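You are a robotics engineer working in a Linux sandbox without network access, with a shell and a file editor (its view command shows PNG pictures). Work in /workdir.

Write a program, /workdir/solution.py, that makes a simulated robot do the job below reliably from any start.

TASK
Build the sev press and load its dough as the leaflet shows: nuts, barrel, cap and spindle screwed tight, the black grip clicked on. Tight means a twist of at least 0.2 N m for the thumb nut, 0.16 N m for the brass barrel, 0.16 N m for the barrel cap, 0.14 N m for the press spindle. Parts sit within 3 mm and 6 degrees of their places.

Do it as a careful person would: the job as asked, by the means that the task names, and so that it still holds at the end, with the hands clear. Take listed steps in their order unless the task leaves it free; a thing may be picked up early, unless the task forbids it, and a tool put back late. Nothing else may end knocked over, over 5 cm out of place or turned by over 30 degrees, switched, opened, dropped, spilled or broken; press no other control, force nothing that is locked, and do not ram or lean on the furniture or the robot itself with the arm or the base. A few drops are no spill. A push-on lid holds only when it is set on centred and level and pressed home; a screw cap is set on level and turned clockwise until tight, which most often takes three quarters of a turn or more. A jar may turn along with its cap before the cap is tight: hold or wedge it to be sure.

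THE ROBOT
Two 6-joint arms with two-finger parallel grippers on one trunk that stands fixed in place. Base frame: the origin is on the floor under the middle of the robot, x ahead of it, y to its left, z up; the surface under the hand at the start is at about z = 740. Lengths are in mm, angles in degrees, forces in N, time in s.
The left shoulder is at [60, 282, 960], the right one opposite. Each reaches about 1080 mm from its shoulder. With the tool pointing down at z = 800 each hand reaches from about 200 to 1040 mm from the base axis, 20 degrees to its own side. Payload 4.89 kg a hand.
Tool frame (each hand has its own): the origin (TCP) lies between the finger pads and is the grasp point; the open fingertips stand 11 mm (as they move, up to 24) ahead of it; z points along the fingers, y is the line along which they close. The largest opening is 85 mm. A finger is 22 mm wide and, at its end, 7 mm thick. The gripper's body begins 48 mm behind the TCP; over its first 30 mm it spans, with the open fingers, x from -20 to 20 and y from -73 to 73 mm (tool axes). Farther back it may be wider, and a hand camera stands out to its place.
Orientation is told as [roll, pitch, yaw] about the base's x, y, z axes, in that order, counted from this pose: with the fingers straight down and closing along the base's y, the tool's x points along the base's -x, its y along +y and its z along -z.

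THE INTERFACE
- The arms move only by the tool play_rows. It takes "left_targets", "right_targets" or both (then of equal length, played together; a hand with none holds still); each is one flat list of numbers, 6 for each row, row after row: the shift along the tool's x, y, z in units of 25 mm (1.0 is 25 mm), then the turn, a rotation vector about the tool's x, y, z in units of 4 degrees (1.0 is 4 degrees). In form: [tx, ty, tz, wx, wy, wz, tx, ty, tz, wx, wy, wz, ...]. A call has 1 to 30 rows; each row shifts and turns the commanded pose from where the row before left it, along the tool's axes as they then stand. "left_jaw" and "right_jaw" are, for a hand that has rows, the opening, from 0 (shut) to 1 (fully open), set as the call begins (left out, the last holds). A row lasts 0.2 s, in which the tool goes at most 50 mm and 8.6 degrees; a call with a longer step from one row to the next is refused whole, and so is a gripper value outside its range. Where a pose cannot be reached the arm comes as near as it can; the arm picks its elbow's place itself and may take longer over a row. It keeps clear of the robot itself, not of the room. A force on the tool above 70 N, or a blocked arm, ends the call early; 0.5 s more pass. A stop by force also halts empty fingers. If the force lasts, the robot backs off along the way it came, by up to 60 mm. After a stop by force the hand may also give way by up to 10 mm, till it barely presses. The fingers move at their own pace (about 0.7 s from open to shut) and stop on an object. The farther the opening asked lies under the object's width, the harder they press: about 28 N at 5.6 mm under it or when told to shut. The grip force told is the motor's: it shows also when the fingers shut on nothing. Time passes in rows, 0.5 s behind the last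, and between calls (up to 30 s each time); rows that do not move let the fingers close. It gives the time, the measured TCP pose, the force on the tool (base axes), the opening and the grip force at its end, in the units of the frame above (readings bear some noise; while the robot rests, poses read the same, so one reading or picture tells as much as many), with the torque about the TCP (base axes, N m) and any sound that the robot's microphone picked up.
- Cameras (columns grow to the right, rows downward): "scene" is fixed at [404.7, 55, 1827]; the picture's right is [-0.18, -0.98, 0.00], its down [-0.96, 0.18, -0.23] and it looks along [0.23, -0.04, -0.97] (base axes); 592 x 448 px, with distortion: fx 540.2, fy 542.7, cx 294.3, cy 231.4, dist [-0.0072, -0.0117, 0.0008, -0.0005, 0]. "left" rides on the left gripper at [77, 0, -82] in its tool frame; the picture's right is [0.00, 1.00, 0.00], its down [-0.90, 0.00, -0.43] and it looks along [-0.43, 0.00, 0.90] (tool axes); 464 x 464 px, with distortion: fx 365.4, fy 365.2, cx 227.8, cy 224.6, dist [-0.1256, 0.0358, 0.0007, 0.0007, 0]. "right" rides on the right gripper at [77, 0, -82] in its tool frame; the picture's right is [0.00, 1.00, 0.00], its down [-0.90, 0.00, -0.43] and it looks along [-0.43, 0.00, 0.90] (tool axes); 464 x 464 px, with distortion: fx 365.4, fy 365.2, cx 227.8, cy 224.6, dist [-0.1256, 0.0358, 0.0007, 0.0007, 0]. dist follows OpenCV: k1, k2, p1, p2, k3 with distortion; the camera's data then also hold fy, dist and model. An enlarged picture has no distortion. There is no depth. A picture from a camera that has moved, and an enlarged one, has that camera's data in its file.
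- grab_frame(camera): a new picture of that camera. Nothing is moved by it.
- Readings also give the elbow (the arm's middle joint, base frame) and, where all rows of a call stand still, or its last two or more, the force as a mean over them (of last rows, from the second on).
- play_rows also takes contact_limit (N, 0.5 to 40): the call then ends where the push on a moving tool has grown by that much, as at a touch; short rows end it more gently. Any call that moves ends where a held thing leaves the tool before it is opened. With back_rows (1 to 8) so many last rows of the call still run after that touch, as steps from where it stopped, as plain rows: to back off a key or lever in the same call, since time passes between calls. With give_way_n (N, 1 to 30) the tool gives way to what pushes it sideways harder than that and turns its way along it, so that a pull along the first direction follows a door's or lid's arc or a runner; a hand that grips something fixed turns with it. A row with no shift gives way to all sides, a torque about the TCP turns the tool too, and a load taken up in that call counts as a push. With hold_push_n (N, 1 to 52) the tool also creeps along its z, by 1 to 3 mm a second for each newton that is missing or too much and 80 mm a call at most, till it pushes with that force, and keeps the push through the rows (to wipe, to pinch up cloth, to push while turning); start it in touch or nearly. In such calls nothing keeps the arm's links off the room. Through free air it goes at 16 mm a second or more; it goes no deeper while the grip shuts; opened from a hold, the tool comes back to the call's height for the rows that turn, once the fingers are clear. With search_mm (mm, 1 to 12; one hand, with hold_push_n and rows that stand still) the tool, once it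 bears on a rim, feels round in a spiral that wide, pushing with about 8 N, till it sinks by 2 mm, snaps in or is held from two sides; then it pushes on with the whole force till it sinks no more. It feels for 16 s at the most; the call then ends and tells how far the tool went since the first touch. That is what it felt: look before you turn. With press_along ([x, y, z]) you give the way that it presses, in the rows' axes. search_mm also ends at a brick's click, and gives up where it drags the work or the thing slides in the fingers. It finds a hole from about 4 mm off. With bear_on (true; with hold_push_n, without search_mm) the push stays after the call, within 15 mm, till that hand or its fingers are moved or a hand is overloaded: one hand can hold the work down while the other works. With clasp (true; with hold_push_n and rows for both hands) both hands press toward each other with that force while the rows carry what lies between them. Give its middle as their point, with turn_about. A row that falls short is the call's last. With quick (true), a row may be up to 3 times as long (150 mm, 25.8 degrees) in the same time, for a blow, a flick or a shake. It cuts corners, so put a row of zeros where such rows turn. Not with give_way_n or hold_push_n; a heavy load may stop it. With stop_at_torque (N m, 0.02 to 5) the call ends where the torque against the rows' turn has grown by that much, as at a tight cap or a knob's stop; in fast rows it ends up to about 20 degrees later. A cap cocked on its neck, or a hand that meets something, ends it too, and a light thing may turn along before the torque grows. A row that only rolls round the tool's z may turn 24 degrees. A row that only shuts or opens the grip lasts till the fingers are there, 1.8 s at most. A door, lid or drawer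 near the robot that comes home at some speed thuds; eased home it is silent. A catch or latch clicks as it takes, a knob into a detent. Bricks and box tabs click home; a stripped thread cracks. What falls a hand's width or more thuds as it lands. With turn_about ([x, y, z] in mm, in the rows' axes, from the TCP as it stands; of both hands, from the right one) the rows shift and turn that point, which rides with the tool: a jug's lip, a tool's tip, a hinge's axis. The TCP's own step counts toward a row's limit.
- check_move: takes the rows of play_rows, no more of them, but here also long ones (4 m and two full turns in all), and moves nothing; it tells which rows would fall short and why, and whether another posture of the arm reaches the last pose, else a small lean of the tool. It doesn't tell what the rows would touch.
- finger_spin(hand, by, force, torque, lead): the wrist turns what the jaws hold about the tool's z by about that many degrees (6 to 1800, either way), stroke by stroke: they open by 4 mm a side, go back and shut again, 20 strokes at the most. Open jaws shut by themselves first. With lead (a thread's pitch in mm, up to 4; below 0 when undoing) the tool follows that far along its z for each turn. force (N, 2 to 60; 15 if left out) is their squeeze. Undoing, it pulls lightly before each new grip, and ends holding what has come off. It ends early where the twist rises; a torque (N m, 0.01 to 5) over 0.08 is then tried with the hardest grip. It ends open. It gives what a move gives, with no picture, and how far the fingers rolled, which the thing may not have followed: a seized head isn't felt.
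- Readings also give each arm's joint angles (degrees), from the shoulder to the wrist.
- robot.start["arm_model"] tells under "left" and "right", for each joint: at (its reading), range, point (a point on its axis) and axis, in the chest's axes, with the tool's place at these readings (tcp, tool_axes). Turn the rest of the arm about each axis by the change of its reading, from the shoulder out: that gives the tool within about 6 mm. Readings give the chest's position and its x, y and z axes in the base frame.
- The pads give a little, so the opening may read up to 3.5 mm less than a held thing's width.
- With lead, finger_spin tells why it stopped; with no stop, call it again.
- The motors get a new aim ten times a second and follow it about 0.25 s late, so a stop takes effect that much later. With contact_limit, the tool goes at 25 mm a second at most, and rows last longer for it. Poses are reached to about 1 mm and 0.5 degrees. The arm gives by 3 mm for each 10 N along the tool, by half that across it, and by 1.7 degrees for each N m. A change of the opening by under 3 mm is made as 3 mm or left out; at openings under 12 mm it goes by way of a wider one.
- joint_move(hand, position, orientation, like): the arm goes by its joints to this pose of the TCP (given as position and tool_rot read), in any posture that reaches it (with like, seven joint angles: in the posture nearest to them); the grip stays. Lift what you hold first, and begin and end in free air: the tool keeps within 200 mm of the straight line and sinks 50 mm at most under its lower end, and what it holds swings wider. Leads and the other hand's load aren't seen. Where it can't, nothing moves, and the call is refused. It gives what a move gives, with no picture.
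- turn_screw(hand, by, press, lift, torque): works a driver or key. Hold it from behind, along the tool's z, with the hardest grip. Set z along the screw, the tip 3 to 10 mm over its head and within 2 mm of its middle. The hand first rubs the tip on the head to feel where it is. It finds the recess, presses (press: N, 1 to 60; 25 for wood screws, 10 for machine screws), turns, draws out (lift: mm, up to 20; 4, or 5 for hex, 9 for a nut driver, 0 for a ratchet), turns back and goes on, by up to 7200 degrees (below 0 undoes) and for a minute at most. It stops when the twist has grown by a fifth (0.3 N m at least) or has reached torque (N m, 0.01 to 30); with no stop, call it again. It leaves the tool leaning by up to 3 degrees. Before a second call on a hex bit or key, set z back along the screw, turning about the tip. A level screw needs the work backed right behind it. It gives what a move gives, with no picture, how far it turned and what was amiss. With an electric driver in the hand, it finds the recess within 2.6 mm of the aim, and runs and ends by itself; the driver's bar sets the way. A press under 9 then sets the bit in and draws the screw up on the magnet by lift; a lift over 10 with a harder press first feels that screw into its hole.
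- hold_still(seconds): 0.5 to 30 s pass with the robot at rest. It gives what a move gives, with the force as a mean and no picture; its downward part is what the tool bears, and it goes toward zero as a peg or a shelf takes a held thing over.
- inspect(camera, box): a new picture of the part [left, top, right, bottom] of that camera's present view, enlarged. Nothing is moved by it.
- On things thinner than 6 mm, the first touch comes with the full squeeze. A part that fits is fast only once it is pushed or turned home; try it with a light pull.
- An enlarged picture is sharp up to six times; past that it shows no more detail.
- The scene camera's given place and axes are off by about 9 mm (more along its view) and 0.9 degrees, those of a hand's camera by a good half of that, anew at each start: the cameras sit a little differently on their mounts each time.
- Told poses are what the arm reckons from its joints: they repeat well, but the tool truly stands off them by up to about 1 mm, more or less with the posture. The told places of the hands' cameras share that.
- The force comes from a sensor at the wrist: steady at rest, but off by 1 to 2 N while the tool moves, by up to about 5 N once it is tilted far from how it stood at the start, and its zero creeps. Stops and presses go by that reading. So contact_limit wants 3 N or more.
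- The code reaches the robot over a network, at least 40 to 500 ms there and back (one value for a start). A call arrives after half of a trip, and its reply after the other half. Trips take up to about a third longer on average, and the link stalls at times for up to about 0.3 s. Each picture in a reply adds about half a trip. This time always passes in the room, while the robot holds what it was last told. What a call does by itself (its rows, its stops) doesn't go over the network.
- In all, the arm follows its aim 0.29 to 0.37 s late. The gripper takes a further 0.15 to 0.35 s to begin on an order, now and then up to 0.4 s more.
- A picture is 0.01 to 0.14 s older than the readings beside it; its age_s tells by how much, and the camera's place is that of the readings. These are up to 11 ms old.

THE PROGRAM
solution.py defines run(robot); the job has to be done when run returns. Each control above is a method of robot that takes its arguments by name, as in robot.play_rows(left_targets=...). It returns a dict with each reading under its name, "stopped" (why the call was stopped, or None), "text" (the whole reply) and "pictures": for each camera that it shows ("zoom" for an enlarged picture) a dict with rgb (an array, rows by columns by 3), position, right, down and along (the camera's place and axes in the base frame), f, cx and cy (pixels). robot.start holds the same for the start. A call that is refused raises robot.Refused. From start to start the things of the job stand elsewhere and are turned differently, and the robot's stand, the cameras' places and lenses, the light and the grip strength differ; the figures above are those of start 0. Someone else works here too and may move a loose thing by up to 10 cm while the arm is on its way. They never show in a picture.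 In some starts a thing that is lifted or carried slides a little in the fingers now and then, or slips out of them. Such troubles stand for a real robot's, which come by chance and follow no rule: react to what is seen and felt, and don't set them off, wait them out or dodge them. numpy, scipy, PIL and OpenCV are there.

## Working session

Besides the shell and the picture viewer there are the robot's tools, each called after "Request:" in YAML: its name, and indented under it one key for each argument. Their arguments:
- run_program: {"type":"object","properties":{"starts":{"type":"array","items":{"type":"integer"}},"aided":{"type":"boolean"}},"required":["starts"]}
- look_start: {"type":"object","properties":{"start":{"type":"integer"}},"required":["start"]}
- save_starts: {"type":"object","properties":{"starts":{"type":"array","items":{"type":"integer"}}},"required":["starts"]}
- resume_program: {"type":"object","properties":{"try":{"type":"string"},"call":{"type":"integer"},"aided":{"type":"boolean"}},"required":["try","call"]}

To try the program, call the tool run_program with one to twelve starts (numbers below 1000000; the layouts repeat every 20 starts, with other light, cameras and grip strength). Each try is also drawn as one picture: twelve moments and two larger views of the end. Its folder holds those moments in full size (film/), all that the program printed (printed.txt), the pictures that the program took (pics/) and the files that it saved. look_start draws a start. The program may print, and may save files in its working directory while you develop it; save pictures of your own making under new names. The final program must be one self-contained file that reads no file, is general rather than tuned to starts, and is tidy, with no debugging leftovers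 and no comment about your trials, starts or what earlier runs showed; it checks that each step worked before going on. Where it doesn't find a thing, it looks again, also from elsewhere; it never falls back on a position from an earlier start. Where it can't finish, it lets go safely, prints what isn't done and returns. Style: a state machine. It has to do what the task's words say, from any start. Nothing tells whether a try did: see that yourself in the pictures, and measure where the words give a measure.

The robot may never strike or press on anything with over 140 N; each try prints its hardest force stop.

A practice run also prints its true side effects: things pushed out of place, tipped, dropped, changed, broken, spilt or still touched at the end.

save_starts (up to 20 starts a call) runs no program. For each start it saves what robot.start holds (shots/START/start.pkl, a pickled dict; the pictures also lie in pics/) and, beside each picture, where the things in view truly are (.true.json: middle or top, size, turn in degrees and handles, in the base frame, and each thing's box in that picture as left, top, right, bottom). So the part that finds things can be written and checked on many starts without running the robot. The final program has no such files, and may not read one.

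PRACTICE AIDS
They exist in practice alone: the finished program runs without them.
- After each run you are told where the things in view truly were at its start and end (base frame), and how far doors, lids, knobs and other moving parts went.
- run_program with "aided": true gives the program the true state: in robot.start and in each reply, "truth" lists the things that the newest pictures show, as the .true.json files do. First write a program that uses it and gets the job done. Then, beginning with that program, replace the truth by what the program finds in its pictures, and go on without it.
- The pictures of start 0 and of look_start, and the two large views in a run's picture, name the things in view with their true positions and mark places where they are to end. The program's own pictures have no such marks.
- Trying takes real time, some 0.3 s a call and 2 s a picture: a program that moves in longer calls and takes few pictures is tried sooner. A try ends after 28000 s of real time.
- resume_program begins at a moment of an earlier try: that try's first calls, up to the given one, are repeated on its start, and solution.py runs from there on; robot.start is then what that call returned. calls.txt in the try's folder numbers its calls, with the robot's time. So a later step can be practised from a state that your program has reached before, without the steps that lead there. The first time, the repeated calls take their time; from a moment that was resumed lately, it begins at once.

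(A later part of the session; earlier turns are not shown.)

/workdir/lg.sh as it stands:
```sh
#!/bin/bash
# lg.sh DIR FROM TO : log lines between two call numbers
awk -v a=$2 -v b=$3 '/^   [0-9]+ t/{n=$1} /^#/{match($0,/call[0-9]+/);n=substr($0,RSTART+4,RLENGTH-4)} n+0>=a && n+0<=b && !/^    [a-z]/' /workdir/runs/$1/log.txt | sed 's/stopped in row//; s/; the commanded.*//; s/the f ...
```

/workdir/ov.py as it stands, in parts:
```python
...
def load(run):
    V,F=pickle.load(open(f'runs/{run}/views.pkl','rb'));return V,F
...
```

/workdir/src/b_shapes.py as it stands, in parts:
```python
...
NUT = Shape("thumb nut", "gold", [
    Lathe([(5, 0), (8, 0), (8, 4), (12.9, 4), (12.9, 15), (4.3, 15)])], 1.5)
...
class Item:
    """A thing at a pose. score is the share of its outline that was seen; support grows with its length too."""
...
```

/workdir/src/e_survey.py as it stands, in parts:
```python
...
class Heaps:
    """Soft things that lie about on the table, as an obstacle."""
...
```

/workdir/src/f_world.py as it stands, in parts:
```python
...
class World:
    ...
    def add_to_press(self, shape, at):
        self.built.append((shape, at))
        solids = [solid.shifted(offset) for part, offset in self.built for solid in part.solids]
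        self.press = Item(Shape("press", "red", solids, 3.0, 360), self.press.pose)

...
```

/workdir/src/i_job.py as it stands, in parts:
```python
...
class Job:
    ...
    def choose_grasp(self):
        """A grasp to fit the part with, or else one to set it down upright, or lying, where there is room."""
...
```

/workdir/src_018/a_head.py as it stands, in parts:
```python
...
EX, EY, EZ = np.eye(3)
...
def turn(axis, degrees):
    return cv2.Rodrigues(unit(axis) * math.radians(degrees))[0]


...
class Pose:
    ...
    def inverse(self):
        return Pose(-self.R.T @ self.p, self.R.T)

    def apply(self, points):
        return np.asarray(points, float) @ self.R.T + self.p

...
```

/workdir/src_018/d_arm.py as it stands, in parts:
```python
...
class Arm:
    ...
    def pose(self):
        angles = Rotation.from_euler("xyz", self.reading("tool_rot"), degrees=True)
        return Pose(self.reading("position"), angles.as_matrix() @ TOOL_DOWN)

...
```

```bash
cd /workdir && ./lg.sh 019_start31 322 342 200; echo ......; ./lg.sh 019_start31 366 388 200; echo ....; ./lg.sh 019_start31 455 490 170
```

```text
   322 t580.4 l n3  p[537.5,430.5,1075.6] r[0.1,11.9,0.0] F[0.5,0.4,0.8] T[-0.07,0.04,-0.02] w85.1 g0.1   
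   322 t580.4 r n3  p[537.4,-69.7,1075.9] r[0.0,11.8,0.1] F[-0.6,0.7,0.6] T[-0.1,-0.06,0.0] w85.1 g0.0   
   325 t582.8 l n3  p[429.5,430.6,1073.8] r[0.0,12.0,0.0] F[0.7,0.6,0.5] T[-0.09,0.07,-0.01] w84.8 g0.1   
   325 t582.8 r n3  p[429.4,-69.6,1074.6] r[-0.1,12.3,-0.1] F[0.0,0.4,0.3] T[-0.06,0.0,-0.01] w85.1 g0.1   
  found 
# locate thumb nut call327 t582.8
   328 t607.2 r n9 jaw=85 p[448.6,-479.5,1070.8] r[0.1,-0.1,-0.1] F[0.1,0.4,1.1] T[-0.05,0.04,-0.02] w85.1 g0.0   
   329 t611.2 l n11 jaw=85 p[763.9,96.1,919.6] r[-0.1,0.4,15.1] F[0.3,0.3,0.0] T[-0.05,0.02,-0.01] w85.1 g0.0   
   331 t613.7 l n6 jaw=85 p[764.3,96.0,919.6] r[-0.3,0.0,135.4] F[0.1,0.4,0.0] T[-0.07,0.02,-0.01] w84.8 g0.1   
  > locate.recognise v[330,332] thumb nut sc0.81 su132 p[764.8,95.5,805.8] tilt0.5 yaw-0.0 TRUE [765.0,96.0,814.0] tilt0 z[807.0,822.0]
# pick thumb nut call332 t613.7
  > grasp None
  > grasp tool0 lean0 Band(width=25.8,height=9.5,depth=5) pad[ 0.   0.  18.9] open40
   333 t618.1 l n3 jaw=39.8 p[765.1,95.5,868.7] r[0.0,0.3,105.1] F[0.1,0.1,0.0] T[-0.02,0.01,-0.02] w39.6 g0.1   
  > pick.fit v[330,332,334] thumb nut sc0.84 su200 p[764.7,95.6,806.0] tilt0.5 yaw75.3 TRUE [765.0,96.0,814.0] tilt0 z[807.0,822.0]
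  > pick.fit v[334] thumb nut sc0.78 su70 p[764.5,95.8,806.1] tilt0.5 yaw75.3 TRUE [765.0,96.0,814.0] tilt0 z[807.0,822.0]
   335 t621.7 l n11 contact=4 p[764.8,96.4,834.2] r[0.5,0.8,105.2] F[0.3,0.7,0.2] T[-0.11,0.04,0.0] w39.6 g0.0   
   336 t623.4 l n1 jaw=0 p[764.6,96.4,834.3] r[0.6,0.8,105.0] F[-0.6,0.5,0.6] T[-0.13,0.01,-0.11] w23.9 g27.5   
   337 t692.3 spin {'hand': 'left','by': -1800,'force': 40,'lead': -1.25} t: 692.3 left_position: [765.6,96.0,835.5] left_tool_rot: [-0.5,-0.4,-27.2] left_ft_force: [0.1,0.4,0.2] left_mean force: [0.1
   338 t694.0 l n4  p[765.3,95.8,863.3] r[-0.5,-0.4,-27.2] F[0.2,0.4,0.1] T[-0.06,0.02,-0.02] w36.7 g0.2   
   339 t695.1 l n1  p[765.4,95.8,863.3] r[-0.5,-0.4,-27.2] F[0.0,0.3,-0.3] T[-0.06,0.0,-0.02] w36.7 g0.0   
   340 t696.2 l n1  p[765.4,95.8,863.3] r[-0.5,-0.4,-27.2] F[0.2,0.5,-0.3] T[-0.09,0.02,-0.03] w36.7 g0.1   
   341 t697.2 l n1  p[765.4,95.8,863.3] r[-0.5,-0.4,-27.2] F[0.1,0.4,-0.4] T[-0.06,0.02,-0.02] w36.7 g0.0   
  SETBACK it did not come up with the hand
# recover thumb nut call341 t697.2
   342 t698.4 l n1  p[765.4,95.8,863.3] r[-0.5,-0.4,-27.2] F[0.1,0.6,-0.2] T[-0.1,0.02,-0.02] w36.7 g0.1   
......
   366 t731.4 l n3  p[535.7,404.6,1014.9] r[-0.3,12.2,20.2] F[1.0,0.5,0.4] T[-0.08,0.11,-0.03] w84.8 g0.1   
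   366 t731.4 r n3  p[535.5,-95.6,1014.4] r[0.0,12.0,19.9] F[-0.8,-0.1,1.2] T[0.02,-0.15,0.0] w85.1 g0.0   
   369 t734.0 l n3  p[424.8,405.0,1014.2] r[0.0,11.9,19.8] F[1.0,0.4,0.7] T[-0.08,0.12,-0.03] w84.8 g0.0   
   369 t734.0 r n3  p[424.8,-95.7,1015.0] r[0.0,11.8,20.0] F[-0.1,0.0,0.7] T[0.01,-0.03,-0.01] w85.1 g0.1   
  found 
# locate thumb nut call371 t734.0
   372 t760.2 r n9 jaw=85 p[451.2,-479.6,1071.4] r[0.0,0.1,0.5] F[-0.6,0.2,0.5] T[-0.03,-0.06,-0.01] w85.1 g0.0   
   373 t764.1 l n10 jaw=85 p[763.4,96.5,919.5] r[0.0,0.0,-44.7] F[0.3,0.6,0.4] T[-0.09,0.03,-0.02] w84.8 g0.0   
   375 t766.9 l n6 jaw=85 p[765.6,95.7,919.5] r[-0.1,-0.1,-164.9] F[0.1,0.9,-0.1] T[-0.12,0.01,-0.01] w85.1 g0.0   
  > locate.recognise v[374,376] thumb nut sc0.81 su133 p[764.6,95.8,806.3] tilt0.6 yaw-0.0 TRUE [765.0,96.0,814.0] tilt0 z[807.0,822.0]
# pick thumb nut call376 t766.9
  > grasp None
  > grasp tool1 lean0 Band(width=25.8,height=9.5,depth=5) pad[ 0.   0.  18.9] open40
   377 t770.2 l n2 jaw=39.8 p[764.6,95.8,870.1] r[-0.5,0.8,-155.8] F[0.3,0.3,0.1] T[-0.05,0.04,-0.01] w40.0 g0.2   
  > pick.fit v[374,376,378] thumb nut sc0.84 su200 p[764.7,95.8,806.2] tilt0.6 yaw-110.9 TRUE [765.0,96.0,814.0] tilt0 z[807.0,822.0]
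  > pick.fit v[378] thumb nut sc0.74 su66 p[764.7,95.8,806.1] tilt0.5 yaw-110.9 TRUE [765.0,96.0,814.0] tilt0 z[807.0,822.0]
   379 t773.8 l n11 contact=4 p[764.8,94.5,834.5] r[-0.1,0.2,-155.8] F[0.3,0.6,0.4] T[-0.1,0.04,-0.01] w40.0 g0.0   
   380 t775.0 l n1  p[764.3,95.6,834.5] r[-0.6,0.3,-155.8] F[0.7,0.6,0.1] T[-0.1,0.09,-0.01] w40.0 g0.1   
   381 t777.5 l n1 jaw=0 p[763.9,95.7,834.6] r[-0.7,0.4,-156.0] F[1.3,3.8,0.4] T[-0.05,0.04,-0.09] w24.5 g27.8   
   382 t820.1 spin {'hand': 'left','by': -1800,'force': 40,'lead': -1.25} t: 820.1 left_position: [764.8,96.1,836.2] left_tool_rot: [0.5,-0.6,2.7] left_ft_force: [-0.1,0.5,0.2] left_mean force: [0.01,
   383 t821.8 l n4  p[764.6,95.8,863.6] r[0.5,-0.6,2.7] F[0.6,0.6,-0.2] T[-0.1,0.08,-0.02] w37.3 g0.0   
   384 t822.9 l n1  p[764.7,95.8,863.6] r[0.5,-0.6,2.7] F[0.4,0.4,-0.2] T[-0.07,0.06,-0.01] w37.3 g0.0   
   385 t824.0 l n1  p[764.7,95.8,863.7] r[0.5,-0.6,2.7] F[0.4,0.5,-0.2] T[-0.07,0.07,-0.01] w37.3 g0.0   
   386 t825.1 l n1  p[764.7,95.8,863.6] r[0.5,-0.6,2.7] F[0.5,0.6,-0.2] T[-0.09,0.08,-0.02] w37.3 g0.1   
  SETBACK it did not come up with the hand
# recover thumb nut call386 t825.1
   387 t826.2 l n1  p[764.7,95.8,863.7] r[0.5,-0.6,2.7] F[0.4,0.5,-0.2] T[-0.08,0.06,-0.01] w37.3 g0.0   
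   388 t827.3 l n1  p[764.7,95.8,863.7] r[0.5,-0.6,2.7] F[0.2,0.6,-0.2] T[-0.09,0.04,-0.01] w37.3 g0.1   
....
   455 t979.4 l n3  p[539.8,429.3,1072.7] r[0.4,11.8,0.5] F[0.5,0.5,0.5] T[-0.1,0.04,-0.02] w85.1 g0.0   
   455 t979.4 r n3  p[538.1,-70.1,1074.5] r[-0.1,12.0,0.2] F[-0.2,-0.6,0.7] T[0.08,-0.06,-0.03] w85.1 g0.0   
   458 t982.6 l n3  p[428.3,430.5,1076.2] r[-0.1,11.8,-0.1] F[0.9,1.0,0.7] T[-0.16,0.1,-0.01] w85.1 g0.0   
   458 t982.6 r n3  p[428.6,-70.1,1074.5] r[-0.1,12.0,0.2] F[0.4,0.2,0.4] T[-0.04,0.02,0.0] w85.1 g0.2   
  found 
# locate thumb nut call460 t982.6
   461 t1003.7 r n9 jaw=85 p[447.1,-479.6,1068.4] r[0.5,-0.2,-0.2] F[0.5,0.4,0.9] T[-0.08,0.09,-0.01] w85.1 g0.1   
   462 t1007.6 l n11 jaw=85 p[763.0,95.3,919.1] r[0.2,0.2,15.1] F[0.2,0.8,-0.1] T[-0.14,0.04,-0.01] w85.1 g0.1   
   464 t1010.3 l n6 jaw=85 p[765.1,96.7,920.1] r[0.0,0.2,135.5] F[0.4,0.6,0.1] T[-0.12,0.07,-0.01] w85.1 g0.0   
  > locate.recognise v[463,465] thumb nut sc0.81 su131 p[764.9,95.8,805.9] tilt0.6 yaw0.1 TRUE [765.0,96.0,814.0] tilt0 z[807.0,822.0]
# pick thumb nut call465 t1010.3
  > grasp None
  > grasp tool1 lean0 Band(width=25.8,height=9.5,depth=5) pad[ 0.   0.  18.9] open40
   466 t1013.7 l n3 jaw=39.8 p[765.4,96.8,868.8] r[0.3,0.3,109.2] F[0.3,0.7,0.5] T[-0.12,0.05,0.0] w39.6 g0.1   
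  > pick.fit v[463,465,467] thumb nut sc0.84 su196 p[764.9,95.9,806.0] tilt0.6 yaw64.3 TRUE [765.0,96.0,814.0] tilt0 z[807.0,822.0]
  > pick.fit v[467] thumb nut sc0.75 su67 p[764.9,96.1,805.9] tilt0.6 yaw64.3 TRUE [765.0,96.0,814.0] tilt0 z[807.0,822.0]
   468 t1017.3 l n11 contact=4 p[764.7,96.5,834.3] r[0.8,0.2,109.2] F[0.1,0.6,0.8] T[-0.11,0.02,-0.01] w39.6 g0.2   
   469 t1018.8 l n1 jaw=0 p[765.1,96.6,834.5] r[0.7,0.3,109.1] F[1.6,1.4,0.6] T[-0.12,-0.07,-0.07] w23.6 g28.2   
   470 t1069.2 spin {'hand': 'left','by': -1800,'force': 40,'lead': -1.25} t: 1069.2 left_position: [765.0,96.4,839.9] left_tool_rot: [0.8,0.0,138.9] left_ft_force: [0.0,
   471 t1071.0 l n4  p[765.1,96.3,868.6] r[0.8,0.0,138.9] F[0.1,0.6,-0.6] T[-0.1,0.03,-0.02] w25.6 g27.6   
# set_down thumb nut call471 t1071.0
   472 t1074.4 l n12  p[539.7,39.8,793.0] r[0.0,0.1,120.1] F[0.0,0.7,-0.1] T[-0.12,0.01,-0.01] w25.6 g27.3   
  > see_load.fit v[473] thumb nut sc0.72 su60 p[539.9,39.4,764.6] tilt0.3 yaw75.1 TRUE [540.0,40.0,773.0] tilt1 z[765.0,780.0]
  > see_load.best_fit v[473] thumb nut sc0.71 su61 p[539.4,39.9,763.8] tilt0.6 yaw74.9 TRUE [540.0,40.0,773.0] tilt1 z[765.0,780.0]
   474 t1077.9 l n9 contact=4 p[539.9,40.3,768.1] r[0.0,0.1,120.1] F[0.0,0.8,0.6] T[-0.13,0.0,-0.01] w25.6 g28.2 STOP  9 : touch
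   475 t1079.4 l n1 jaw=38.6 p[539.9,40.3,768.2] r[0.0,0.1,120.1] F[0.0,0.7,0.6] T[-0.13,0.03,-0.01] w38.3 g0.1   
   476 t1080.9 l n3  p[539.4,40.7,803.1] r[0.0,0.1,120.1] F[0.2,0.2,0.0] T[-0.07,0.04,-0.03] w38.3 g0.0   
# locate thumb nut call476 t1080.9
   477 t1085.3 l n17 jaw=85 p[451.5,478.4,1072.0] r[0.1,0.2,-0.1] F[0.1,0.8,0.0] T[-0.13,0.03,-0.02] w85.1 g0.1   
   478 t1088.7 r n12 jaw=85 p[538.6,40.6,852.9] r[-0.1,0.2,2.2] F[0.2,0.2,1.2] T[-0.03,0.03,0.0] w85.1 g0.2   
   480 t1091.3 r n6 jaw=85 p[541.2,39.9,852.1] r[0.2,0.1,-117.8] F[0.2,0.6,1.3] T[-0.09,0.03,0.01] w85.1 g0.0   
  > locate.recognise v[479,481] thumb nut sc0.82 su133 p[540.0,41.2,739.8] tilt0.6 yaw-0.0 TRUE [540.0,41.0,747.0] tilt0 z[740.0,755.0]
# pick thumb nut call481 t1091.3
  > grasp tool1 lean0 Band(width=25.8,height=9.5,depth=5) pad[ 0.   0.  18.9] open40
   482 t1094.0 r n2 jaw=39.8 p[540.3,40.4,802.7] r[-0.5,0.7,-113.8] F[-0.1,0.4,0.8] T[-0.07,-0.02,0.0] w40.0 g0.0   
  > pick.fit v[479,481,483] thumb nut sc0.83 su196 p[540.0,41.1,739.8] tilt0.5 yaw-68.7 TRUE [540.0,41.0,747.0] tilt0 z[740.0,755.0]
  > pick.fit v[483] thumb nut sc0.73 su64 p[540.0,41.0,739.9] tilt0.5 yaw-68.7 TRUE [540.0,41.0,747.0] tilt0 z[740.0,755.0]
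   484 t1097.6 r n11 contact=4 p[540.2,40.5,768.1] r[-0.2,0.2,-113.8] F[0.2,0.6,1.2] T[-0.1,0.04,0.02] w40.0 g0.1   
   485 t1099.1 r n1 jaw=0 p[540.2,40.5,768.2] r[-0.2,0.2,-113.6] F[0.1,0.8,2.2] T[-0.11,0.02,0.01] w25.2 g27.6   
   486 t1100.8 r n4  p[540.0,40.6,796.2] r[-0.3,0.2,-113.6] F[0.4,0.3,0.1] T[-0.05,0.06,-0.01] w25.2 g27.9   
# fit_part thumb nut call486 t1100.8
   487 t1104.8 r n15  p[765.4,96.6,866.0] r[0.3,0.0,-45.6] F[0.1,0.1,0.7] T[-0.02,0.02,0.01] w25.2 g28.4   
  > see_load.fit v[488] thumb nut sc0.71 su58 p[765.1,96.6,837.8] tilt0.7 yaw-0.6 TRUE [765.0,96.0,846.0] tilt0 z[838.0,853.0]
  > see_load.best_fit v[488] thumb nut sc0.72 su58 p[765.1,96.3,837.6] tilt0.3 yaw-0.0 TRUE [765.0,96.0,846.0] tilt0 z[838.0,853.0]
  > see_press.best_fit v[489,488] press sc0.68 su346 p[706.7,82.2,740.1] tilt0.1 yaw44.2 TRUE [707.0,81.0,774.0] tilt0 z[740.0,808.0]
   490 t1108.2 r n2  p[765.2,96.6,842.0] r[-0.4,-0.1,-45.6] F[0.0,0.3,1.0] T[-0.04,-0.01,0.01] w25.2 g27.7   
```

```bash
cd /workdir && grep -h " spin " runs/019_start*/log.txt | sed 's/left_position.*left_gripper_width/.. w/; s/right_position.*right_gripper_width/.. w/' | cut -c1-1000; grep -n "finger_spin" runs/019_start31/calls.txt | cut -c1-600; ./lg.sh 019_start31 285 298 200
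```

```text
   337 t692.3 spin {'hand': 'left', 'by': -1800, 'force': 40, 'lead': -1.25} t: 692.3 .. w: 36.7 left_gripper_force: 0.0 left_joint angles: [14.6, 47.1, 0.0, 69.0, 116.4, 89.5, -12.6] left_elbow: [359.1, 334.8, 1249.0] .. w: 85.1 right_gripper_force: 0.1 right_joint angles: [-28.6, -16.2, 0.0, 114.5, 98.4, 90.1, -28.5] right_elbow: [-41.2, -357.1, 1367.9] chest position: [0.1, -0.1, 960.1] chest axes: [[1.0, 0.0, 0.0], [0.0, 1.0, 0.0], [0.0, 0.0, 1.0]] fingers rolled: -409.0 strokes: 7
   382 t820.1 spin {'hand': 'left', 'by': -1800, 'force': 40, 'lead': -1.25} t: 820.1 .. w: 37.3 left_gripper_force: 0.0 left_joint angles: [15.0, 47.0, 0.0, 69.1, 116.5, 90.7, 17.7] left_elbow: [357.8, 332.9, 1249.9] .. w: 85.1 right_gripper_force: 0.1 right_joint angles: [-28.2, -15.7, 0.0, 113.9, 98.1, 90.3, -28.6] right_elbow: [-38.0, -360.0, 1369.0] chest position: [0.1, -0.1, 960.1] chest axes: [[1.0, 0.0, 0.0], [0.0, 1.0, 0.0], [0.0, 0.0, 1.0]] fingers rolled: -360.0 strokes: 5 stopped: it turns too hard, or the strokes slip, at about 0.49 N m
   426 t941.8 spin {'hand': 'left', 'by': -1800, 'force': 40, 'lead': -1.25} t: 941.8 .. w: 38.0 left_gripper_force: 0.1 left_joint angles: [14.7, 47.5, 0.0, 68.0, 114.7, 89.9, 17.2] left_elbow: [361.0, 334.0, 1247.1] .. w: 85.1 right_gripper_force: 0.1 right_joint angles: [-28.4, -15.8, 0.0, 113.8, 98.0, 90.3, -28.2] right_elbow: [-38.2, -358.9, 1368.9] chest position: [0.1, -0.1, 960.1] chest axes: [[1.0, 0.0, 0.0], [0.0, 1.0, 0.0], [0.0, 0.0, 1.0]] fingers rolled: -219.0 strokes: 5 stopped: it turns too hard, or the strokes slip, at about 0.48 N m
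   470 t1069.2 spin {'hand': 'left', 'by': -1800, 'force': 40, 'lead': -1.25} t: 1069.2 .. w: 25.6 left_gripper_force: 27.8 left_joint angles: [14.5, 47.0, 0.0, 68.4, 114.9, 89.3, 153.4] left_elbow: [359.0, 336.1, 1250.0] .. w: 85.1 right_gripper_force: 0.1 right_joint angles: [-28.9, -16.3, 0.0, 114.6, 98.3, 89.8, -28.7] right_elbow: [-41.1, -356.0, 1368.0] chest position: [0.1, -0.1, 960.1] chest axes: [[1.0, 0.0, 0.0], [0.0, 1.0, 0.0], [0.0, 0.0, 1.0]] fingers rolled: -391.0 strokes: 6 stopped: it has come off its thread and is still held
   392 t746.8 spin {'hand': 'right', 'by': -1800, 'force': 40, 'lead': -1.25} t: 746.8 .. w: 85.1 left_gripper_force: 0.1 left_joint angles: [-28.2, -16.4, 0.0, 114.2, 98.3, 90.3, -28.0] left_elbow: [-42.0, 357.2, 1368.0] .. w: 38.8 right_gripper_force: 0.0 right_joint angles: [21.9, 42.7, 0.0, 77.5, 120.7, 90.6, -154.8] right_elbow: [325.1, -306.2, 1272.2] chest position: [0.2, 0.0, 960.0] chest axes: [[1.0, 0.0, 0.0], [0.0, 1.0, 0.0], [0.0, 0.0, 1.0]] fingers rolled: -731.0 strokes: 6
   436 t893.0 spin {'hand': 'right', 'by': -1800, 'force': 40, 'lead': -1.25} t: 893.0 .. w: 85.1 left_gripper_force: 0.0 left_joint angles: [-28.7, -15.8, 0.0, 114.1, 98.1, 89.9, -28.5] left_elbow: [-37.8, 357.9, 1368.9] .. w: 24.9 right_gripper_force: 36.1 right_joint angles: [21.4, 42.1, 0.0, 77.0, 119.2, 89.2, -154.3] right_elbow: [323.0, -308.8, 1275.0] chest position: [0.2, 0.0, 960.0] chest axes: [[1.0, 0.0, 0.0], [0.0, 1.0, 0.0], [0.0, 0.0, 1.0]] fingers rolled: -1020.0 strokes: 6 stopped: it has come off its thread and is still held
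   427 t780.0 spin {'hand': 'right', 'by': -1800, 'force': 40, 'lead': -1.25} t: 780.0 .. w: 85.2 left_gripper_force: 0.0 left_joint angles: [-28.8, -15.9, 0.0, 114.3, 98.1, 89.6, -28.6] left_elbow: [-38.0, 357.9, 1368.9] .. w: 38.0 right_gripper_force: 0.2 right_joint angles: [25.5, 51.9, 0.0, 60.4, 112.7, 90.2, -146.6] right_elbow: [359.0, -270.0, 1222.0] chest position: [-0.2, -0.1, 959.8] chest axes: [[1.0, 0.0, 0.0], [0.0, 1.0, 0.0], [0.0, 0.0, 1.0]] fingers rolled: -790.0 strokes: 6
   585 t1091.5 spin {'hand': 'right', 'by': -1800, 'force': 40, 'lead': -1.25} t: 1091.5 .. w: 85.2 left_gripper_force: 0.1 left_joint angles: [-28.5, -16.0, 0.0, 114.2, 98.4, 90.1, -28.6] left_elbow: [-39.2, 358.2, 1369.0] .. w: 23.6 right_gripper_force: 33.4 right_joint angles: [25.2, 51.7, 0.0, 59.4, 110.7, 89.2, -148.3] right_elbow: [359.0, -272.0, 1223.9] chest position: [-0.2, -0.1, 959.8] chest axes: [[1.0, 0.0, 0.0], [0.0, 1.0, 0.0], [0.0, 0.0, 1.0]] fingers rolled: -830.0 strokes: 5 stopped: it has come off its thread and is still held
337:337 692.3 s finger_spin
382:382 820.1 s finger_spin
426:426 941.8 s finger_spin
470:470 1069.2 s finger_spin
# next_step thumb nut call285 t525.5
# locate thumb nut call285 t525.5
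   286 t529.0 l n6 jaw=85 p[728.5,254.5,861.4] r[-0.2,0.1,57.4] F[0.2,0.6,0.1] T[-0.09,0.03,-0.01] w85.1 g0.0   
   288 t531.7 l n6 jaw=85 p[728.9,253.0,861.6] r[0.1,0.1,-63.0] F[0.2,0.4,0.1] T[-0.08,0.02,-0.01] w85.1 g0.2   
  > locate.recognise v[287,289] thumb nut sc0.83 su136 p[728.9,252.5,748.0] tilt0.3 yaw-0.0 TRUE [729.0,253.0,756.0] tilt0 z[749.0,764.0]
# pick thumb nut call289 t531.7
  > grasp tool0 lean0 Band(width=25.8,height=9.5,depth=5) pad[ 0.   0.  18.9] open40
   290 t534.4 l n2 jaw=39.8 p[729.0,252.8,811.7] r[-0.6,0.4,-65.6] F[0.2,0.5,0.1] T[-0.08,0.03,-0.01] w40.3 g0.0   
  > pick.fit v[287,289,291] thumb nut sc0.85 su202 p[728.9,252.5,748.0] tilt0.2 yaw9.4 TRUE [729.0,253.0,756.0] tilt0 z[749.0,764.0]
  > pick.fit v[291] thumb nut sc0.74 su66 p[728.8,252.4,748.1] tilt0.2 yaw9.4 TRUE [729.0,253.0,756.0] tilt0 z[749.0,764.0]
   292 t538.1 l n11 contact=4 p[729.2,252.2,776.6] r[-0.1,0.3,-65.6] F[0.2,0.7,0.3] T[-0.1,0.03,-0.01] w40.3 g0.1   
   293 t539.8 l n1 jaw=0 p[729.2,252.2,776.7] r[-0.1,0.3,-65.6] F[0.1,0.6,0.7] T[-0.1,0.01,-0.01] w23.6 g28.1   
   294 t541.4 l n4  p[728.9,252.3,804.1] r[-0.1,0.3,-65.6] F[0.2,0.6,-0.4] T[-0.09,0.01,-0.02] w23.6 g27.6   
# fit_part thumb nut call294 t541.4
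  FAULT drop at 8/9
   295 t544.0 l n8  p[764.9,94.8,865.6] r[0.1,-0.3,-75.6] F[-0.3,1.0,-0.5] T[-0.16,-0.03,-0.01] w23.6 g27.9   
   296 t545.5 l n1 jaw=32.6 p[764.9,95.3,865.5] r[0.1,-0.3,-75.6] F[0.4,1.1,0.3] T[-0.16,0.05,-0.01] w32.8 g0.0   
   297 t547.2 l n1 jaw=0 p[764.9,95.3,865.5] r[0.1,-0.3,-75.6] F[0.4,0.9,-0.1] T[-0.13,0.04,-0.01] w0.0 g22.7   
  SETBACK injected drop
# recover thumb nut call297 t547.2
   298 t548.3 l n1  p[764.9,95.3,865.4] r[0.1,-0.3,-75.6] F[0.2,1.0,0.1] T[-0.14,0.03,0.0] w0.0 g22.2   
```

```bash
cd /workdir && ./lg.sh 019_start50 456 625 190 | grep -v "^   [0-9]" | grep -v "pick.fit" | cut -c1-170
```

```text
  found 
# locate thumb nut call461 t810.8
  > locate.recognise v[464,466] thumb nut sc0.80 su181 p[650.1,256.3,763.3] tilt179.8 yaw180.0 TRUE [650.0,256.0,756.0] tilt180 z[749.0,764.0]
# pick thumb nut call466 t846.3
  > grasp None
  > grasp None
  > grasp tool40 lean140 Band(width=25.8,height=9.5,depth=5) pad[ 6.5  0.  22.9] open40
# set_down thumb nut call471 t857.9
  > see_load.fit v[473] thumb nut sc0.58 su64 p[574.0,55.7,777.8] tilt89.9 yaw157.7 TRUE [581.0,59.0,777.0] tilt90 z[760.0,794.0]
  > see_load.best_fit v[473] thumb nut sc0.70 su80 p[574.0,55.9,776.6] tilt90.4 yaw-6.2 TRUE [581.0,59.0,777.0] tilt90 z[760.0,794.0]
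# locate thumb nut call476 t868.8
  > locate.recognise v[479,481] thumb nut sc0.79 su180 p[573.4,56.6,751.2] tilt90.2 yaw-41.5 TRUE [580.0,60.0,752.0] tilt90 z[735.0,769.0]
# pick thumb nut call481 t879.4
  > grasp None
  > grasp None
  > grasp tool0 lean90 Band(width=25.8,height=9.5,depth=5) pad[ 0.   0.  18.9] open40
# set_down thumb nut call486 t888.6
  > see_load.fit v[488] thumb nut sc0.70 su71 p[573.6,56.2,778.1] tilt89.6 yaw-10.5 TRUE [580.0,60.0,778.0] tilt89 z[761.0,795.0]
  > see_load.best_fit v[488] thumb nut sc0.70 su71 p[573.8,56.4,777.7] tilt89.6 yaw-8.6 TRUE [580.0,60.0,778.0] tilt89 z[761.0,795.0]
# locate thumb nut call491 t895.1
  > locate.recognise v[493,495] thumb nut sc0.81 su167 p[573.6,56.3,751.4] tilt90.2 yaw122.2 TRUE [580.0,60.0,752.0] tilt90 z[735.0,769.0]
# pick thumb nut call495 t899.0
  > grasp None
  > grasp None
  > grasp tool0 lean90 Band(width=25.8,height=9.5,depth=5) pad[ 0.   0.  18.9] open40
# set_down thumb nut call500 t908.4
  > see_load.fit v[502] thumb nut sc0.70 su73 p[574.4,56.3,778.7] tilt90.5 yaw-139.1 TRUE [580.0,60.0,779.0] tilt90 z[762.0,796.0]
  > see_load.best_fit v[502] thumb nut sc0.71 su74 p[574.6,56.4,778.4] tilt91.1 yaw-144.6 TRUE [580.0,60.0,779.0] tilt90 z[762.0,796.0]
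# locate thumb nut call505 t914.8
  > locate.recognise v[507,509] thumb nut sc0.80 su162 p[573.0,56.4,751.4] tilt90.3 yaw-170.9 TRUE [579.0,60.0,752.0] tilt90 z[735.0,769.0]
# pick thumb nut call509 t918.7
  > grasp None
  > grasp None
  > grasp tool0 lean90 Band(width=25.8,height=9.5,depth=5) pad[ 0.   0.  18.9] open40
# set_down thumb nut call514 t928.3
  > see_load.fit v[516] thumb nut sc0.70 su71 p[573.7,57.4,778.2] tilt90.2 yaw-150.1 TRUE [580.0,61.0,778.0] tilt90 z[761.0,795.0]
  > see_load.best_fit v[516] thumb nut sc0.70 su72 p[574.0,57.6,777.8] tilt90.5 yaw-149.9 TRUE [580.0,61.0,778.0] tilt90 z[761.0,795.0]
# locate thumb nut call519 t934.6
  > locate.recognise v[521,523] thumb nut sc0.75 su176 p[573.6,56.1,751.9] tilt90.0 yaw-150.4 TRUE [580.0,60.0,752.0] tilt90 z[735.0,769.0]
# pick thumb nut call523 t938.1
  > grasp None
  > grasp None
  > grasp tool0 lean90 Band(width=25.8,height=9.5,depth=5) pad[ 0.   0.  18.9] open40
# set_down thumb nut call528 t947.2
  > see_load.fit v[530] thumb nut sc0.69 su70 p[573.8,56.5,778.1] tilt90.2 yaw179.0 TRUE [580.0,60.0,778.0] tilt90 z[761.0,795.0]
  > see_load.best_fit v[530] thumb nut sc0.70 su72 p[574.1,56.6,777.7] tilt90.5 yaw-160.9 TRUE [580.0,60.0,778.0] tilt90 z[761.0,795.0]
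# locate thumb nut call533 t953.8
  > locate.recognise v[535,537] thumb nut sc0.81 su167 p[573.3,56.0,751.4] tilt90.2 yaw122.0 TRUE [580.0,60.0,752.0] tilt90 z[735.0,769.0]
# pick thumb nut call537 t957.9
  > grasp None
  > grasp None
  > grasp tool0 lean90 Band(width=25.8,height=9.5,depth=5) pad[ 0.   0.  18.9] open40
  SETBACK it did not come up with the hand
# recover thumb nut call545 t969.8
# survey thumb nut call550 t976.7
  found 
# locate thumb nut call575 t995.5
  > locate.recognise v[578,580] thumb nut sc0.80 su129 p[723.7,44.6,804.8] tilt1.4 yaw-0.0 TRUE [724.0,44.0,812.0] tilt0 z[805.0,820.0]
# pick thumb nut call580 t1028.3
  > grasp None
  > grasp tool1 lean0 Band(width=25.8,height=9.5,depth=5) pad[ 0.   0.  18.9] open40
# set_down thumb nut call586 t1093.0
  SETBACK a move was stopped ( 11 : the held thing left the tool
# recover thumb nut call590 t1099.0
# survey thumb nut call595 t1105.9
  found 
# locate thumb nut call620 t1126.3
  > locate.recognise v[623,625] thumb nut sc0.81 su134 p[579.6,38.9,739.8] tilt0.9 yaw0.1 TRUE [580.0,39.0,747.0] tilt0 z[740.0,755.0]
# pick thumb nut call625 t1161.9
  > grasp tool1 lean0 Band(width=25.8,height=9.5,depth=5) pad[ 0.   0.  18.9] open40
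```

```bash
cd /workdir && cat data.py; ls runs/019_start50/*.pkl; ./lg.sh 019_start50 476 486 200; ./lg.sh 019_start50 537 546 200
```

```text
exec(open('dev.py').read())
def unpack(d,mount=None):
    a=FakeArm(dict(h=d['h'],p=d['tp'],R=d['tR']),mount,d['w'])
    return View(dict(rgb=d['rgb'],position=d['p'],right=d['R'][:,0],down=d['R'][:,1],along=d['R'][:,2],f=d['f'],cx=d['c'][0],cy=d['c'][1]),a)
def data(s):
    return pickle.load(open(sorted(glob.glob(f'runs/*_start{s}/data.pkl'))[-1],'rb'))
def true_base(s):
    b=[t for t in truth(s) if t['name']=='press base'][0]
    return Pose([*b['centre'][:2],740],turn(EZ,b['yaw']))
LAYOUTS=[0,1,2,3,6,10,12,13,14,15,16,18]
LOOSE=[DISH,SLEEVE,SLEEVE,SLEEVE,CRADLE,NUT,NUT,NUT,DIE,BARREL,DOUGH,PISTON,CAP,SPINDLE,GRIP]
def mounts(s):
    f=f'v/mount{s}.pkl'
    if not os.path.exists(f):
        D=data(s);pickle.dump({h:calibrate([unpack(d) for d in D['cal',h]],true_base(s))[0] for h in('left','right')},open(f,'wb'))
    return pickle.load(open(f,'rb'))
def survey(s):
    M=mounts(s);return [unpack(d,M[d['h']]) for d in data(s)['survey']]
def true_middle(t):
    c=np.array(t['centre'])
    return c-turn(EZ,t['yaw'])@[0,15,0] if 'cradle' in t['name'] else c
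def report(s,parts):
    out=[]
    for t in truth(s):
        sh=NAMES.get(t['name'])
        if sh in(None,BASE): continue
        c=[p for p in parts if p.shape is sh]
        if not c: out.append(f'{sh.name} MISSING');continue
        p=min(c,key=lambda p:np.linalg.norm(p.middle-true_middle(t)));e=np.linalg.norm(p.middle-true_middle(t))
        dt=min(abs(p.pose.tilt-t['tilt']),abs(180-p.pose.tilt-t['tilt']) if sh in(SLEEVE,DOUGH,PISTON) else 999)
        out.append(f"{sh.name.split()[-1]} {p.score*100:.0f}"+(f"[e{e:.0f} t{p.pose.tilt:.0f}/{t['tilt']}]" if e>5 or dt>8 else ''))
    print('   ',' '.join(out))
SHAPES={s.name:s for s in list(NAMES.values())+[BOARD,HOLDER,RAILS,LEAFLET]}
def found(s): return [Item(SHAPES[n],Pose(p,R),sc) for n,p,R,sc in pickle.load(open(f'v/found{s}.pkl','rb'))]
runs/019_start50/state111.pkl
runs/019_start50/state120.pkl
runs/019_start50/state173.pkl
runs/019_start50/state263.pkl
runs/019_start50/state276.pkl
runs/019_start50/state286.pkl
runs/019_start50/state366.pkl
runs/019_start50/state375.pkl
runs/019_start50/state45.pkl
runs/019_start50/state54.pkl
runs/019_start50/state67.pkl
runs/019_start50/state671.pkl
runs/019_start50/state724.pkl
runs/019_start50/state76.pkl
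runs/019_start50/state760.pkl
runs/019_start50/state770.pkl
runs/019_start50/state89.pkl
runs/019_start50/state98.pkl
runs/019_start50/views.pkl
   476 t868.8 l n3  p[539.0,37.5,786.7] r[0.0,50.3,-150.2] F[1.2,0.6,0.6] T[-0.19,0.19,-0.06] w36.9 g0.0   
# locate thumb nut call476 t868.8
   477 t873.8 l n21 jaw=85 p[450.0,479.4,1070.2] r[-0.2,0.3,0.3] F[0.3,-0.4,0.6] T[0.05,0.04,-0.01] w85.2 g0.1   
   478 t877.4 r n14 jaw=85 p[578.9,61.0,858.2] r[0.1,-0.1,92.1] F[1.4,-0.2,0.0] T[0.0,0.18,-0.02] w84.8 g0.1   
   480 t879.4 r n6 jaw=85 p[578.4,59.7,857.9] r[-0.1,0.0,-28.2] F[1.2,0.3,0.5] T[-0.06,0.17,-0.02] w84.8 g0.2   
  > locate.recognise v[479,481] thumb nut sc0.79 su180 p[573.4,56.6,751.2] tilt90.2 yaw-41.5 TRUE [580.0,60.0,752.0] tilt90 z[735.0,769.0]
# pick thumb nut call481 t879.4
  > grasp None
  > grasp None
  > grasp tool0 lean90 Band(width=25.8,height=9.5,depth=5) pad[ 0.   0.  18.9] open40
   482 t882.8 r n4 jaw=39.8 p[582.3,61.4,804.7] r[0.1,0.0,28.8] F[0.6,-0.1,0.0] T[-0.01,0.08,-0.02] w39.6 g0.1   
  > pick.fit v[479,481,483] thumb nut sc0.81 su263 p[573.5,56.7,751.6] tilt90.1 yaw-151.4 TRUE [580.0,60.0,752.0] tilt90 z[735.0,769.0]
  > pick.fit v[483] thumb nut sc0.74 su84 p[573.6,56.8,751.8] tilt90.2 yaw-151.4 TRUE [580.0,60.0,752.0] tilt90 z[735.0,769.0]
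   484 t885.8 r n11 contact=4 p[582.1,61.0,770.8] r[-0.1,0.5,28.3] F[0.1,-0.1,0.1] T[0.0,0.02,-0.01] w39.6 g0.1   
   485 t887.1 r n1 jaw=0 p[582.0,61.0,770.7] r[-0.1,0.5,28.3] F[-0.3,0.1,0.0] T[-0.05,-0.03,0.0] w23.6 g33.8   
   486 t888.6 r n4  p[581.5,61.2,798.6] r[-0.1,0.5,28.3] F[0.0,0.0,-0.4] T[-0.01,-0.01,-0.03] w23.6 g34.1   
# set_down thumb nut call486 t888.6
# pick thumb nut call537 t957.9
  > grasp None
  > grasp None
  > grasp tool0 lean90 Band(width=25.8,height=9.5,depth=5) pad[ 0.   0.  18.9] open40
   538 t961.5 r n8 jaw=39.8 p[581.6,60.4,805.9] r[-0.1,0.6,29.9] F[0.2,0.2,-0.1] T[-0.05,0.03,-0.02] w40.0 g0.0   
  > pick.fit v[535,537,539] thumb nut sc0.82 su250 p[573.4,56.0,751.7] tilt90.2 yaw-149.7 TRUE [580.0,60.0,752.0] tilt90 z[735.0,769.0]
  > pick.fit v[539] thumb nut sc0.74 su85 p[573.6,56.1,751.8] tilt90.3 yaw-149.7 TRUE [580.0,60.0,752.0] tilt90 z[735.0,769.0]
   540 t964.6 r n11 contact=4 p[581.5,60.2,770.5] r[0.1,0.2,30.5] F[-0.4,-0.2,0.2] T[0.01,-0.05,-0.01] w40.0 g0.1   
   541 t966.1 r n1 jaw=0 p[581.5,60.2,770.5] r[0.1,0.2,30.5] F[-0.2,-0.3,0.7] T[-0.01,-0.03,-0.02] w23.6 g34.1   
   542 t967.6 r n4  p[581.8,60.9,798.3] r[0.1,0.1,30.5] F[0.4,0.1,-0.5] T[-0.04,0.05,-0.02] w18.4 g1.6   
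   543 t968.0 r n1  p[581.7,60.9,798.2] r[0.1,0.2,30.5] F[0.8,-0.2,-0.7] T[0.01,0.1,-0.03] w0.0 g27.4 STOP  1 : the held thing left the tool
   544 t968.9 r n1  p[581.7,60.9,798.1] r[0.1,0.2,30.5] F[0.5,0.0,-0.6] T[-0.02,0.06,-0.03] w0.0 g27.0   
   545 t969.8 r n1  p[581.7,60.9,798.1] r[0.1,0.2,30.5] F[0.7,0.3,-0.7] T[-0.06,0.09,-0.03] w0.0 g27.3   
  SETBACK it did not come up with the hand
# recover thumb nut call545 t969.8
   546 t970.7 r n1  p[581.7,60.9,798.1] r[0.1,0.2,30.5] F[0.6,0.0,-0.4] T[-0.02,0.07,-0.02] w0.0 g27.1   
```

```bash
cd /workdir && cat dev.py | head -60; cat > st.py <<'E'
exec(open('data.py').read())
ALL={s.name:s for s in list(globals().values()) if isinstance(s,Shape)}
class R0:
    def __init__(s,D): s.start={**D['readings'],**D['start'],'pictures':D['lens']}
def job_of(f):
    D=pickle.load(open(f,'rb'));job=Job(R0(D))
    I=lambda t:t and Item(ALL[t[0]],Pose(t[1],t[2]),t[3]);w=job.world
    w.press.pose=Pose(*D['press'])
    for n,a in D['built'][1:]: w.add_to_press(ALL[n],a)
    w.loose,w.furniture=list(map(I,D['loose'])),list(map(I,D['furniture']));w.cloths=Heaps.__new__(Heaps);vars(w.cloths).update(D['cloths'])
    job.steps=job.steps[-D['left']:];A={a.name:a for a in job.arms};job.arm=A[D['arm']];job.parked={A[n] for n in D['parked']};job.calibrated=True
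    return job
def gs(g): return g and f"tool{180-(g.pose@g.hold.inverse()).tilt:.0f} lean{180-g.hold.tilt:.0f} w{g.band.width} h{g.band.height} pad{g.hold.apply(g.band.height*EZ).round(1)} open{g.opening:.0f}"
E
cat > t29.py <<'E'
exec(open('st.py').read())
job=job_of('runs/019_start50/state366.pkl');w=job.world
for arm in job.arms:
  job.arm=arm
  for b in range(0,360,30):
    R=turn(EZ,b)@turn(EY,90);part=Item(NUT,Pose(np.array([580,60,751.5])-R@NUT.middle,R));w.loose.append(part);job.part=part
    t=time.time()
    try: g,n=job.choose_grasp();print(arm.name,b,gs(g),n.__name__,round(time.time()-t,1))
    except Setback as e: print(arm.name,b,e)
    w.loose.remove(part)
E
python t29.py
```

```text
import os,pickle,glob,json,time
for f in sorted(glob.glob('/workdir/src/[a-i]_*.py')): exec(compile(open(f).read(),f,'exec'))
from PIL import Image
class FakeArm:
    def __init__(s,d,mount=None,opening=85): s.name=d['h'];s.pose=Pose(d['p'],d['R']);s.opening=opening;s.mount=np.zeros(6) if mount is None else mount
def overlay(v,items,z=1,occ=()):
    im=cv2.resize((np.sqrt(v.rgb/255.)*255).astype(np.uint8),None,fx=z,fy=z,interpolation=cv2.INTER_CUBIC)
    for it in items:
        P,uv,n=v.outline(it.shape,it.pose,occ)
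        if not len(P): continue
        off,st=v.nearest_edges(uv,n,1.5)
        for u,o,s in zip(uv,off,st):
            cv2.circle(im,tuple(np.round(((u+.5)*z-.5)*16).astype(int)),14,(0,255,0) if abs(o)<1.3 and s>.4 else (255,0,255),-1,cv2.LINE_AA,4)
    return im
def grid(ims,cols,out,scale=1):
    ims=list(ims);H=max(i.shape[0] for i in ims);W=max(i.shape[1] for i in ims)
    ims=[np.pad(i,((0,H-i.shape[0]),(0,W-i.shape[1]),(0,0))) for i in ims]
    while len(ims)%cols: ims.append(ims[0]*0)
    im=np.vstack([np.hstack(ims[i:i+cols]) for i in range(0,len(ims),cols)])
    if scale!=1: im=cv2.resize(im,None,fx=scale,fy=scale,interpolation=cv2.INTER_AREA)
    Image.fromarray(im).save(out)
NAMES={'press base':BASE,'catch dish':DISH,'leg sleeve':SLEEVE,'three-armed cradle':CRADLE,'steel die':DIE,'dough roll':DOUGH,'white piston':PISTON,'thumb nut':NUT,'brass barrel':BARREL,'barrel cap':CAP,'press spindle':SPINDLE,'black hand grip':GRIP}
def truth(s):
    T={}
    for c in ['scene','left','right']:
        for t in json.load(open(f'/workdir/shots/{s%20}/pics/000_{c}.true.json'))['things']: T[(t['name'],tuple(t['centre']))]=t
    return list(T.values())
class FakeRobot:
    def __init__(s,n=0): s.start=pickle.load(open(f'/workdir/shots/{n}/start.pkl','rb'))
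left 0 tool0 lean90 w25.8 h9.5 pad[ 0.   0.  18.9] open40 set_down 0.6
left 30 tool0 lean90 w25.8 h9.5 pad[ 0.   0.  18.9] open40 set_down 1.1
left 60 tool50 lean40 w25.8 h9.5 pad[-4.   0.  21.9] open40 set_down 1.4
left 90 tool40 lean50 w25.8 h9.5 pad[ 0.   0.  22.9] open40 set_down 1.3
left 120 tool40 lean50 w25.8 h9.5 pad[ 0.   0.  22.9] open40 set_down 1.3
left 150 tool40 lean50 w25.8 h9.5 pad[ 0.   0.  22.9] open40 set_down 0.5
left 180 tool40 lean50 w25.8 h9.5 pad[ 0.   0.  22.9] open40 set_down 0.5
left 210 tool40 lean50 w25.8 h9.5 pad[ 0.   0.  22.9] open40 set_down 0.9
left 240 tool40 lean50 w25.8 h9.5 pad[ 0.   0.  22.9] open40 set_down 0.9
left 270 tool50 lean40 w25.8 h9.5 pad[-4.   0.  21.9] open40 set_down 1.5
left 300 tool40 lean50 w25.8 h9.5 pad[ 0.   0.  22.9] open40 set_down 1.3
left 330 tool0 lean90 w25.8 h9.5 pad[ 0.   0.  18.9] open40 set_down 1.2
right 0 tool0 lean90 w25.8 h9.5 pad[ 0.   0.  18.9] open40 set_down 0.6
right 30 tool0 lean90 w25.8 h9.5 pad[ 0.   0.  18.9] open40 set_down 0.6
right 60 tool40 lean50 w25.8 h9.5 pad[ 0.   0.  22.9] open40 set_down 1.3
right 90 tool40 lean50 w25.8 h9.5 pad[ 0.   0.  22.9] open40 set_down 1.6
right 120 tool40 lean50 w25.8 h9.5 pad[ 0.   0.  22.9] open40 set_down 1.4
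right 150 tool40 lean50 w25.8 h9.5 pad[ 0.   0.  22.9] open40 set_down 1.2
right 180 tool40 lean50 w25.8 h9.5 pad[ 0.   0.  22.9] open40 set_down 1.1
right 210 tool40 lean50 w25.8 h9.5 pad[ 0.   0.  22.9] open40 set_down 0.4
right 240 tool40 lean50 w25.8 h9.5 pad[ 0.   0.  22.9] open40 set_down 0.8
right 270 tool50 lean40 w25.8 h9.5 pad[-4.   0.  21.9] open40 set_down 1.3
right 300 tool40 lean50 w25.8 h9.5 pad[ 0.   0.  22.9] open40 set_down 1.0
right 330 tool40 lean50 w25.8 h9.5 pad[ 0.   0.  22.9] open40 set_down 1.2
```

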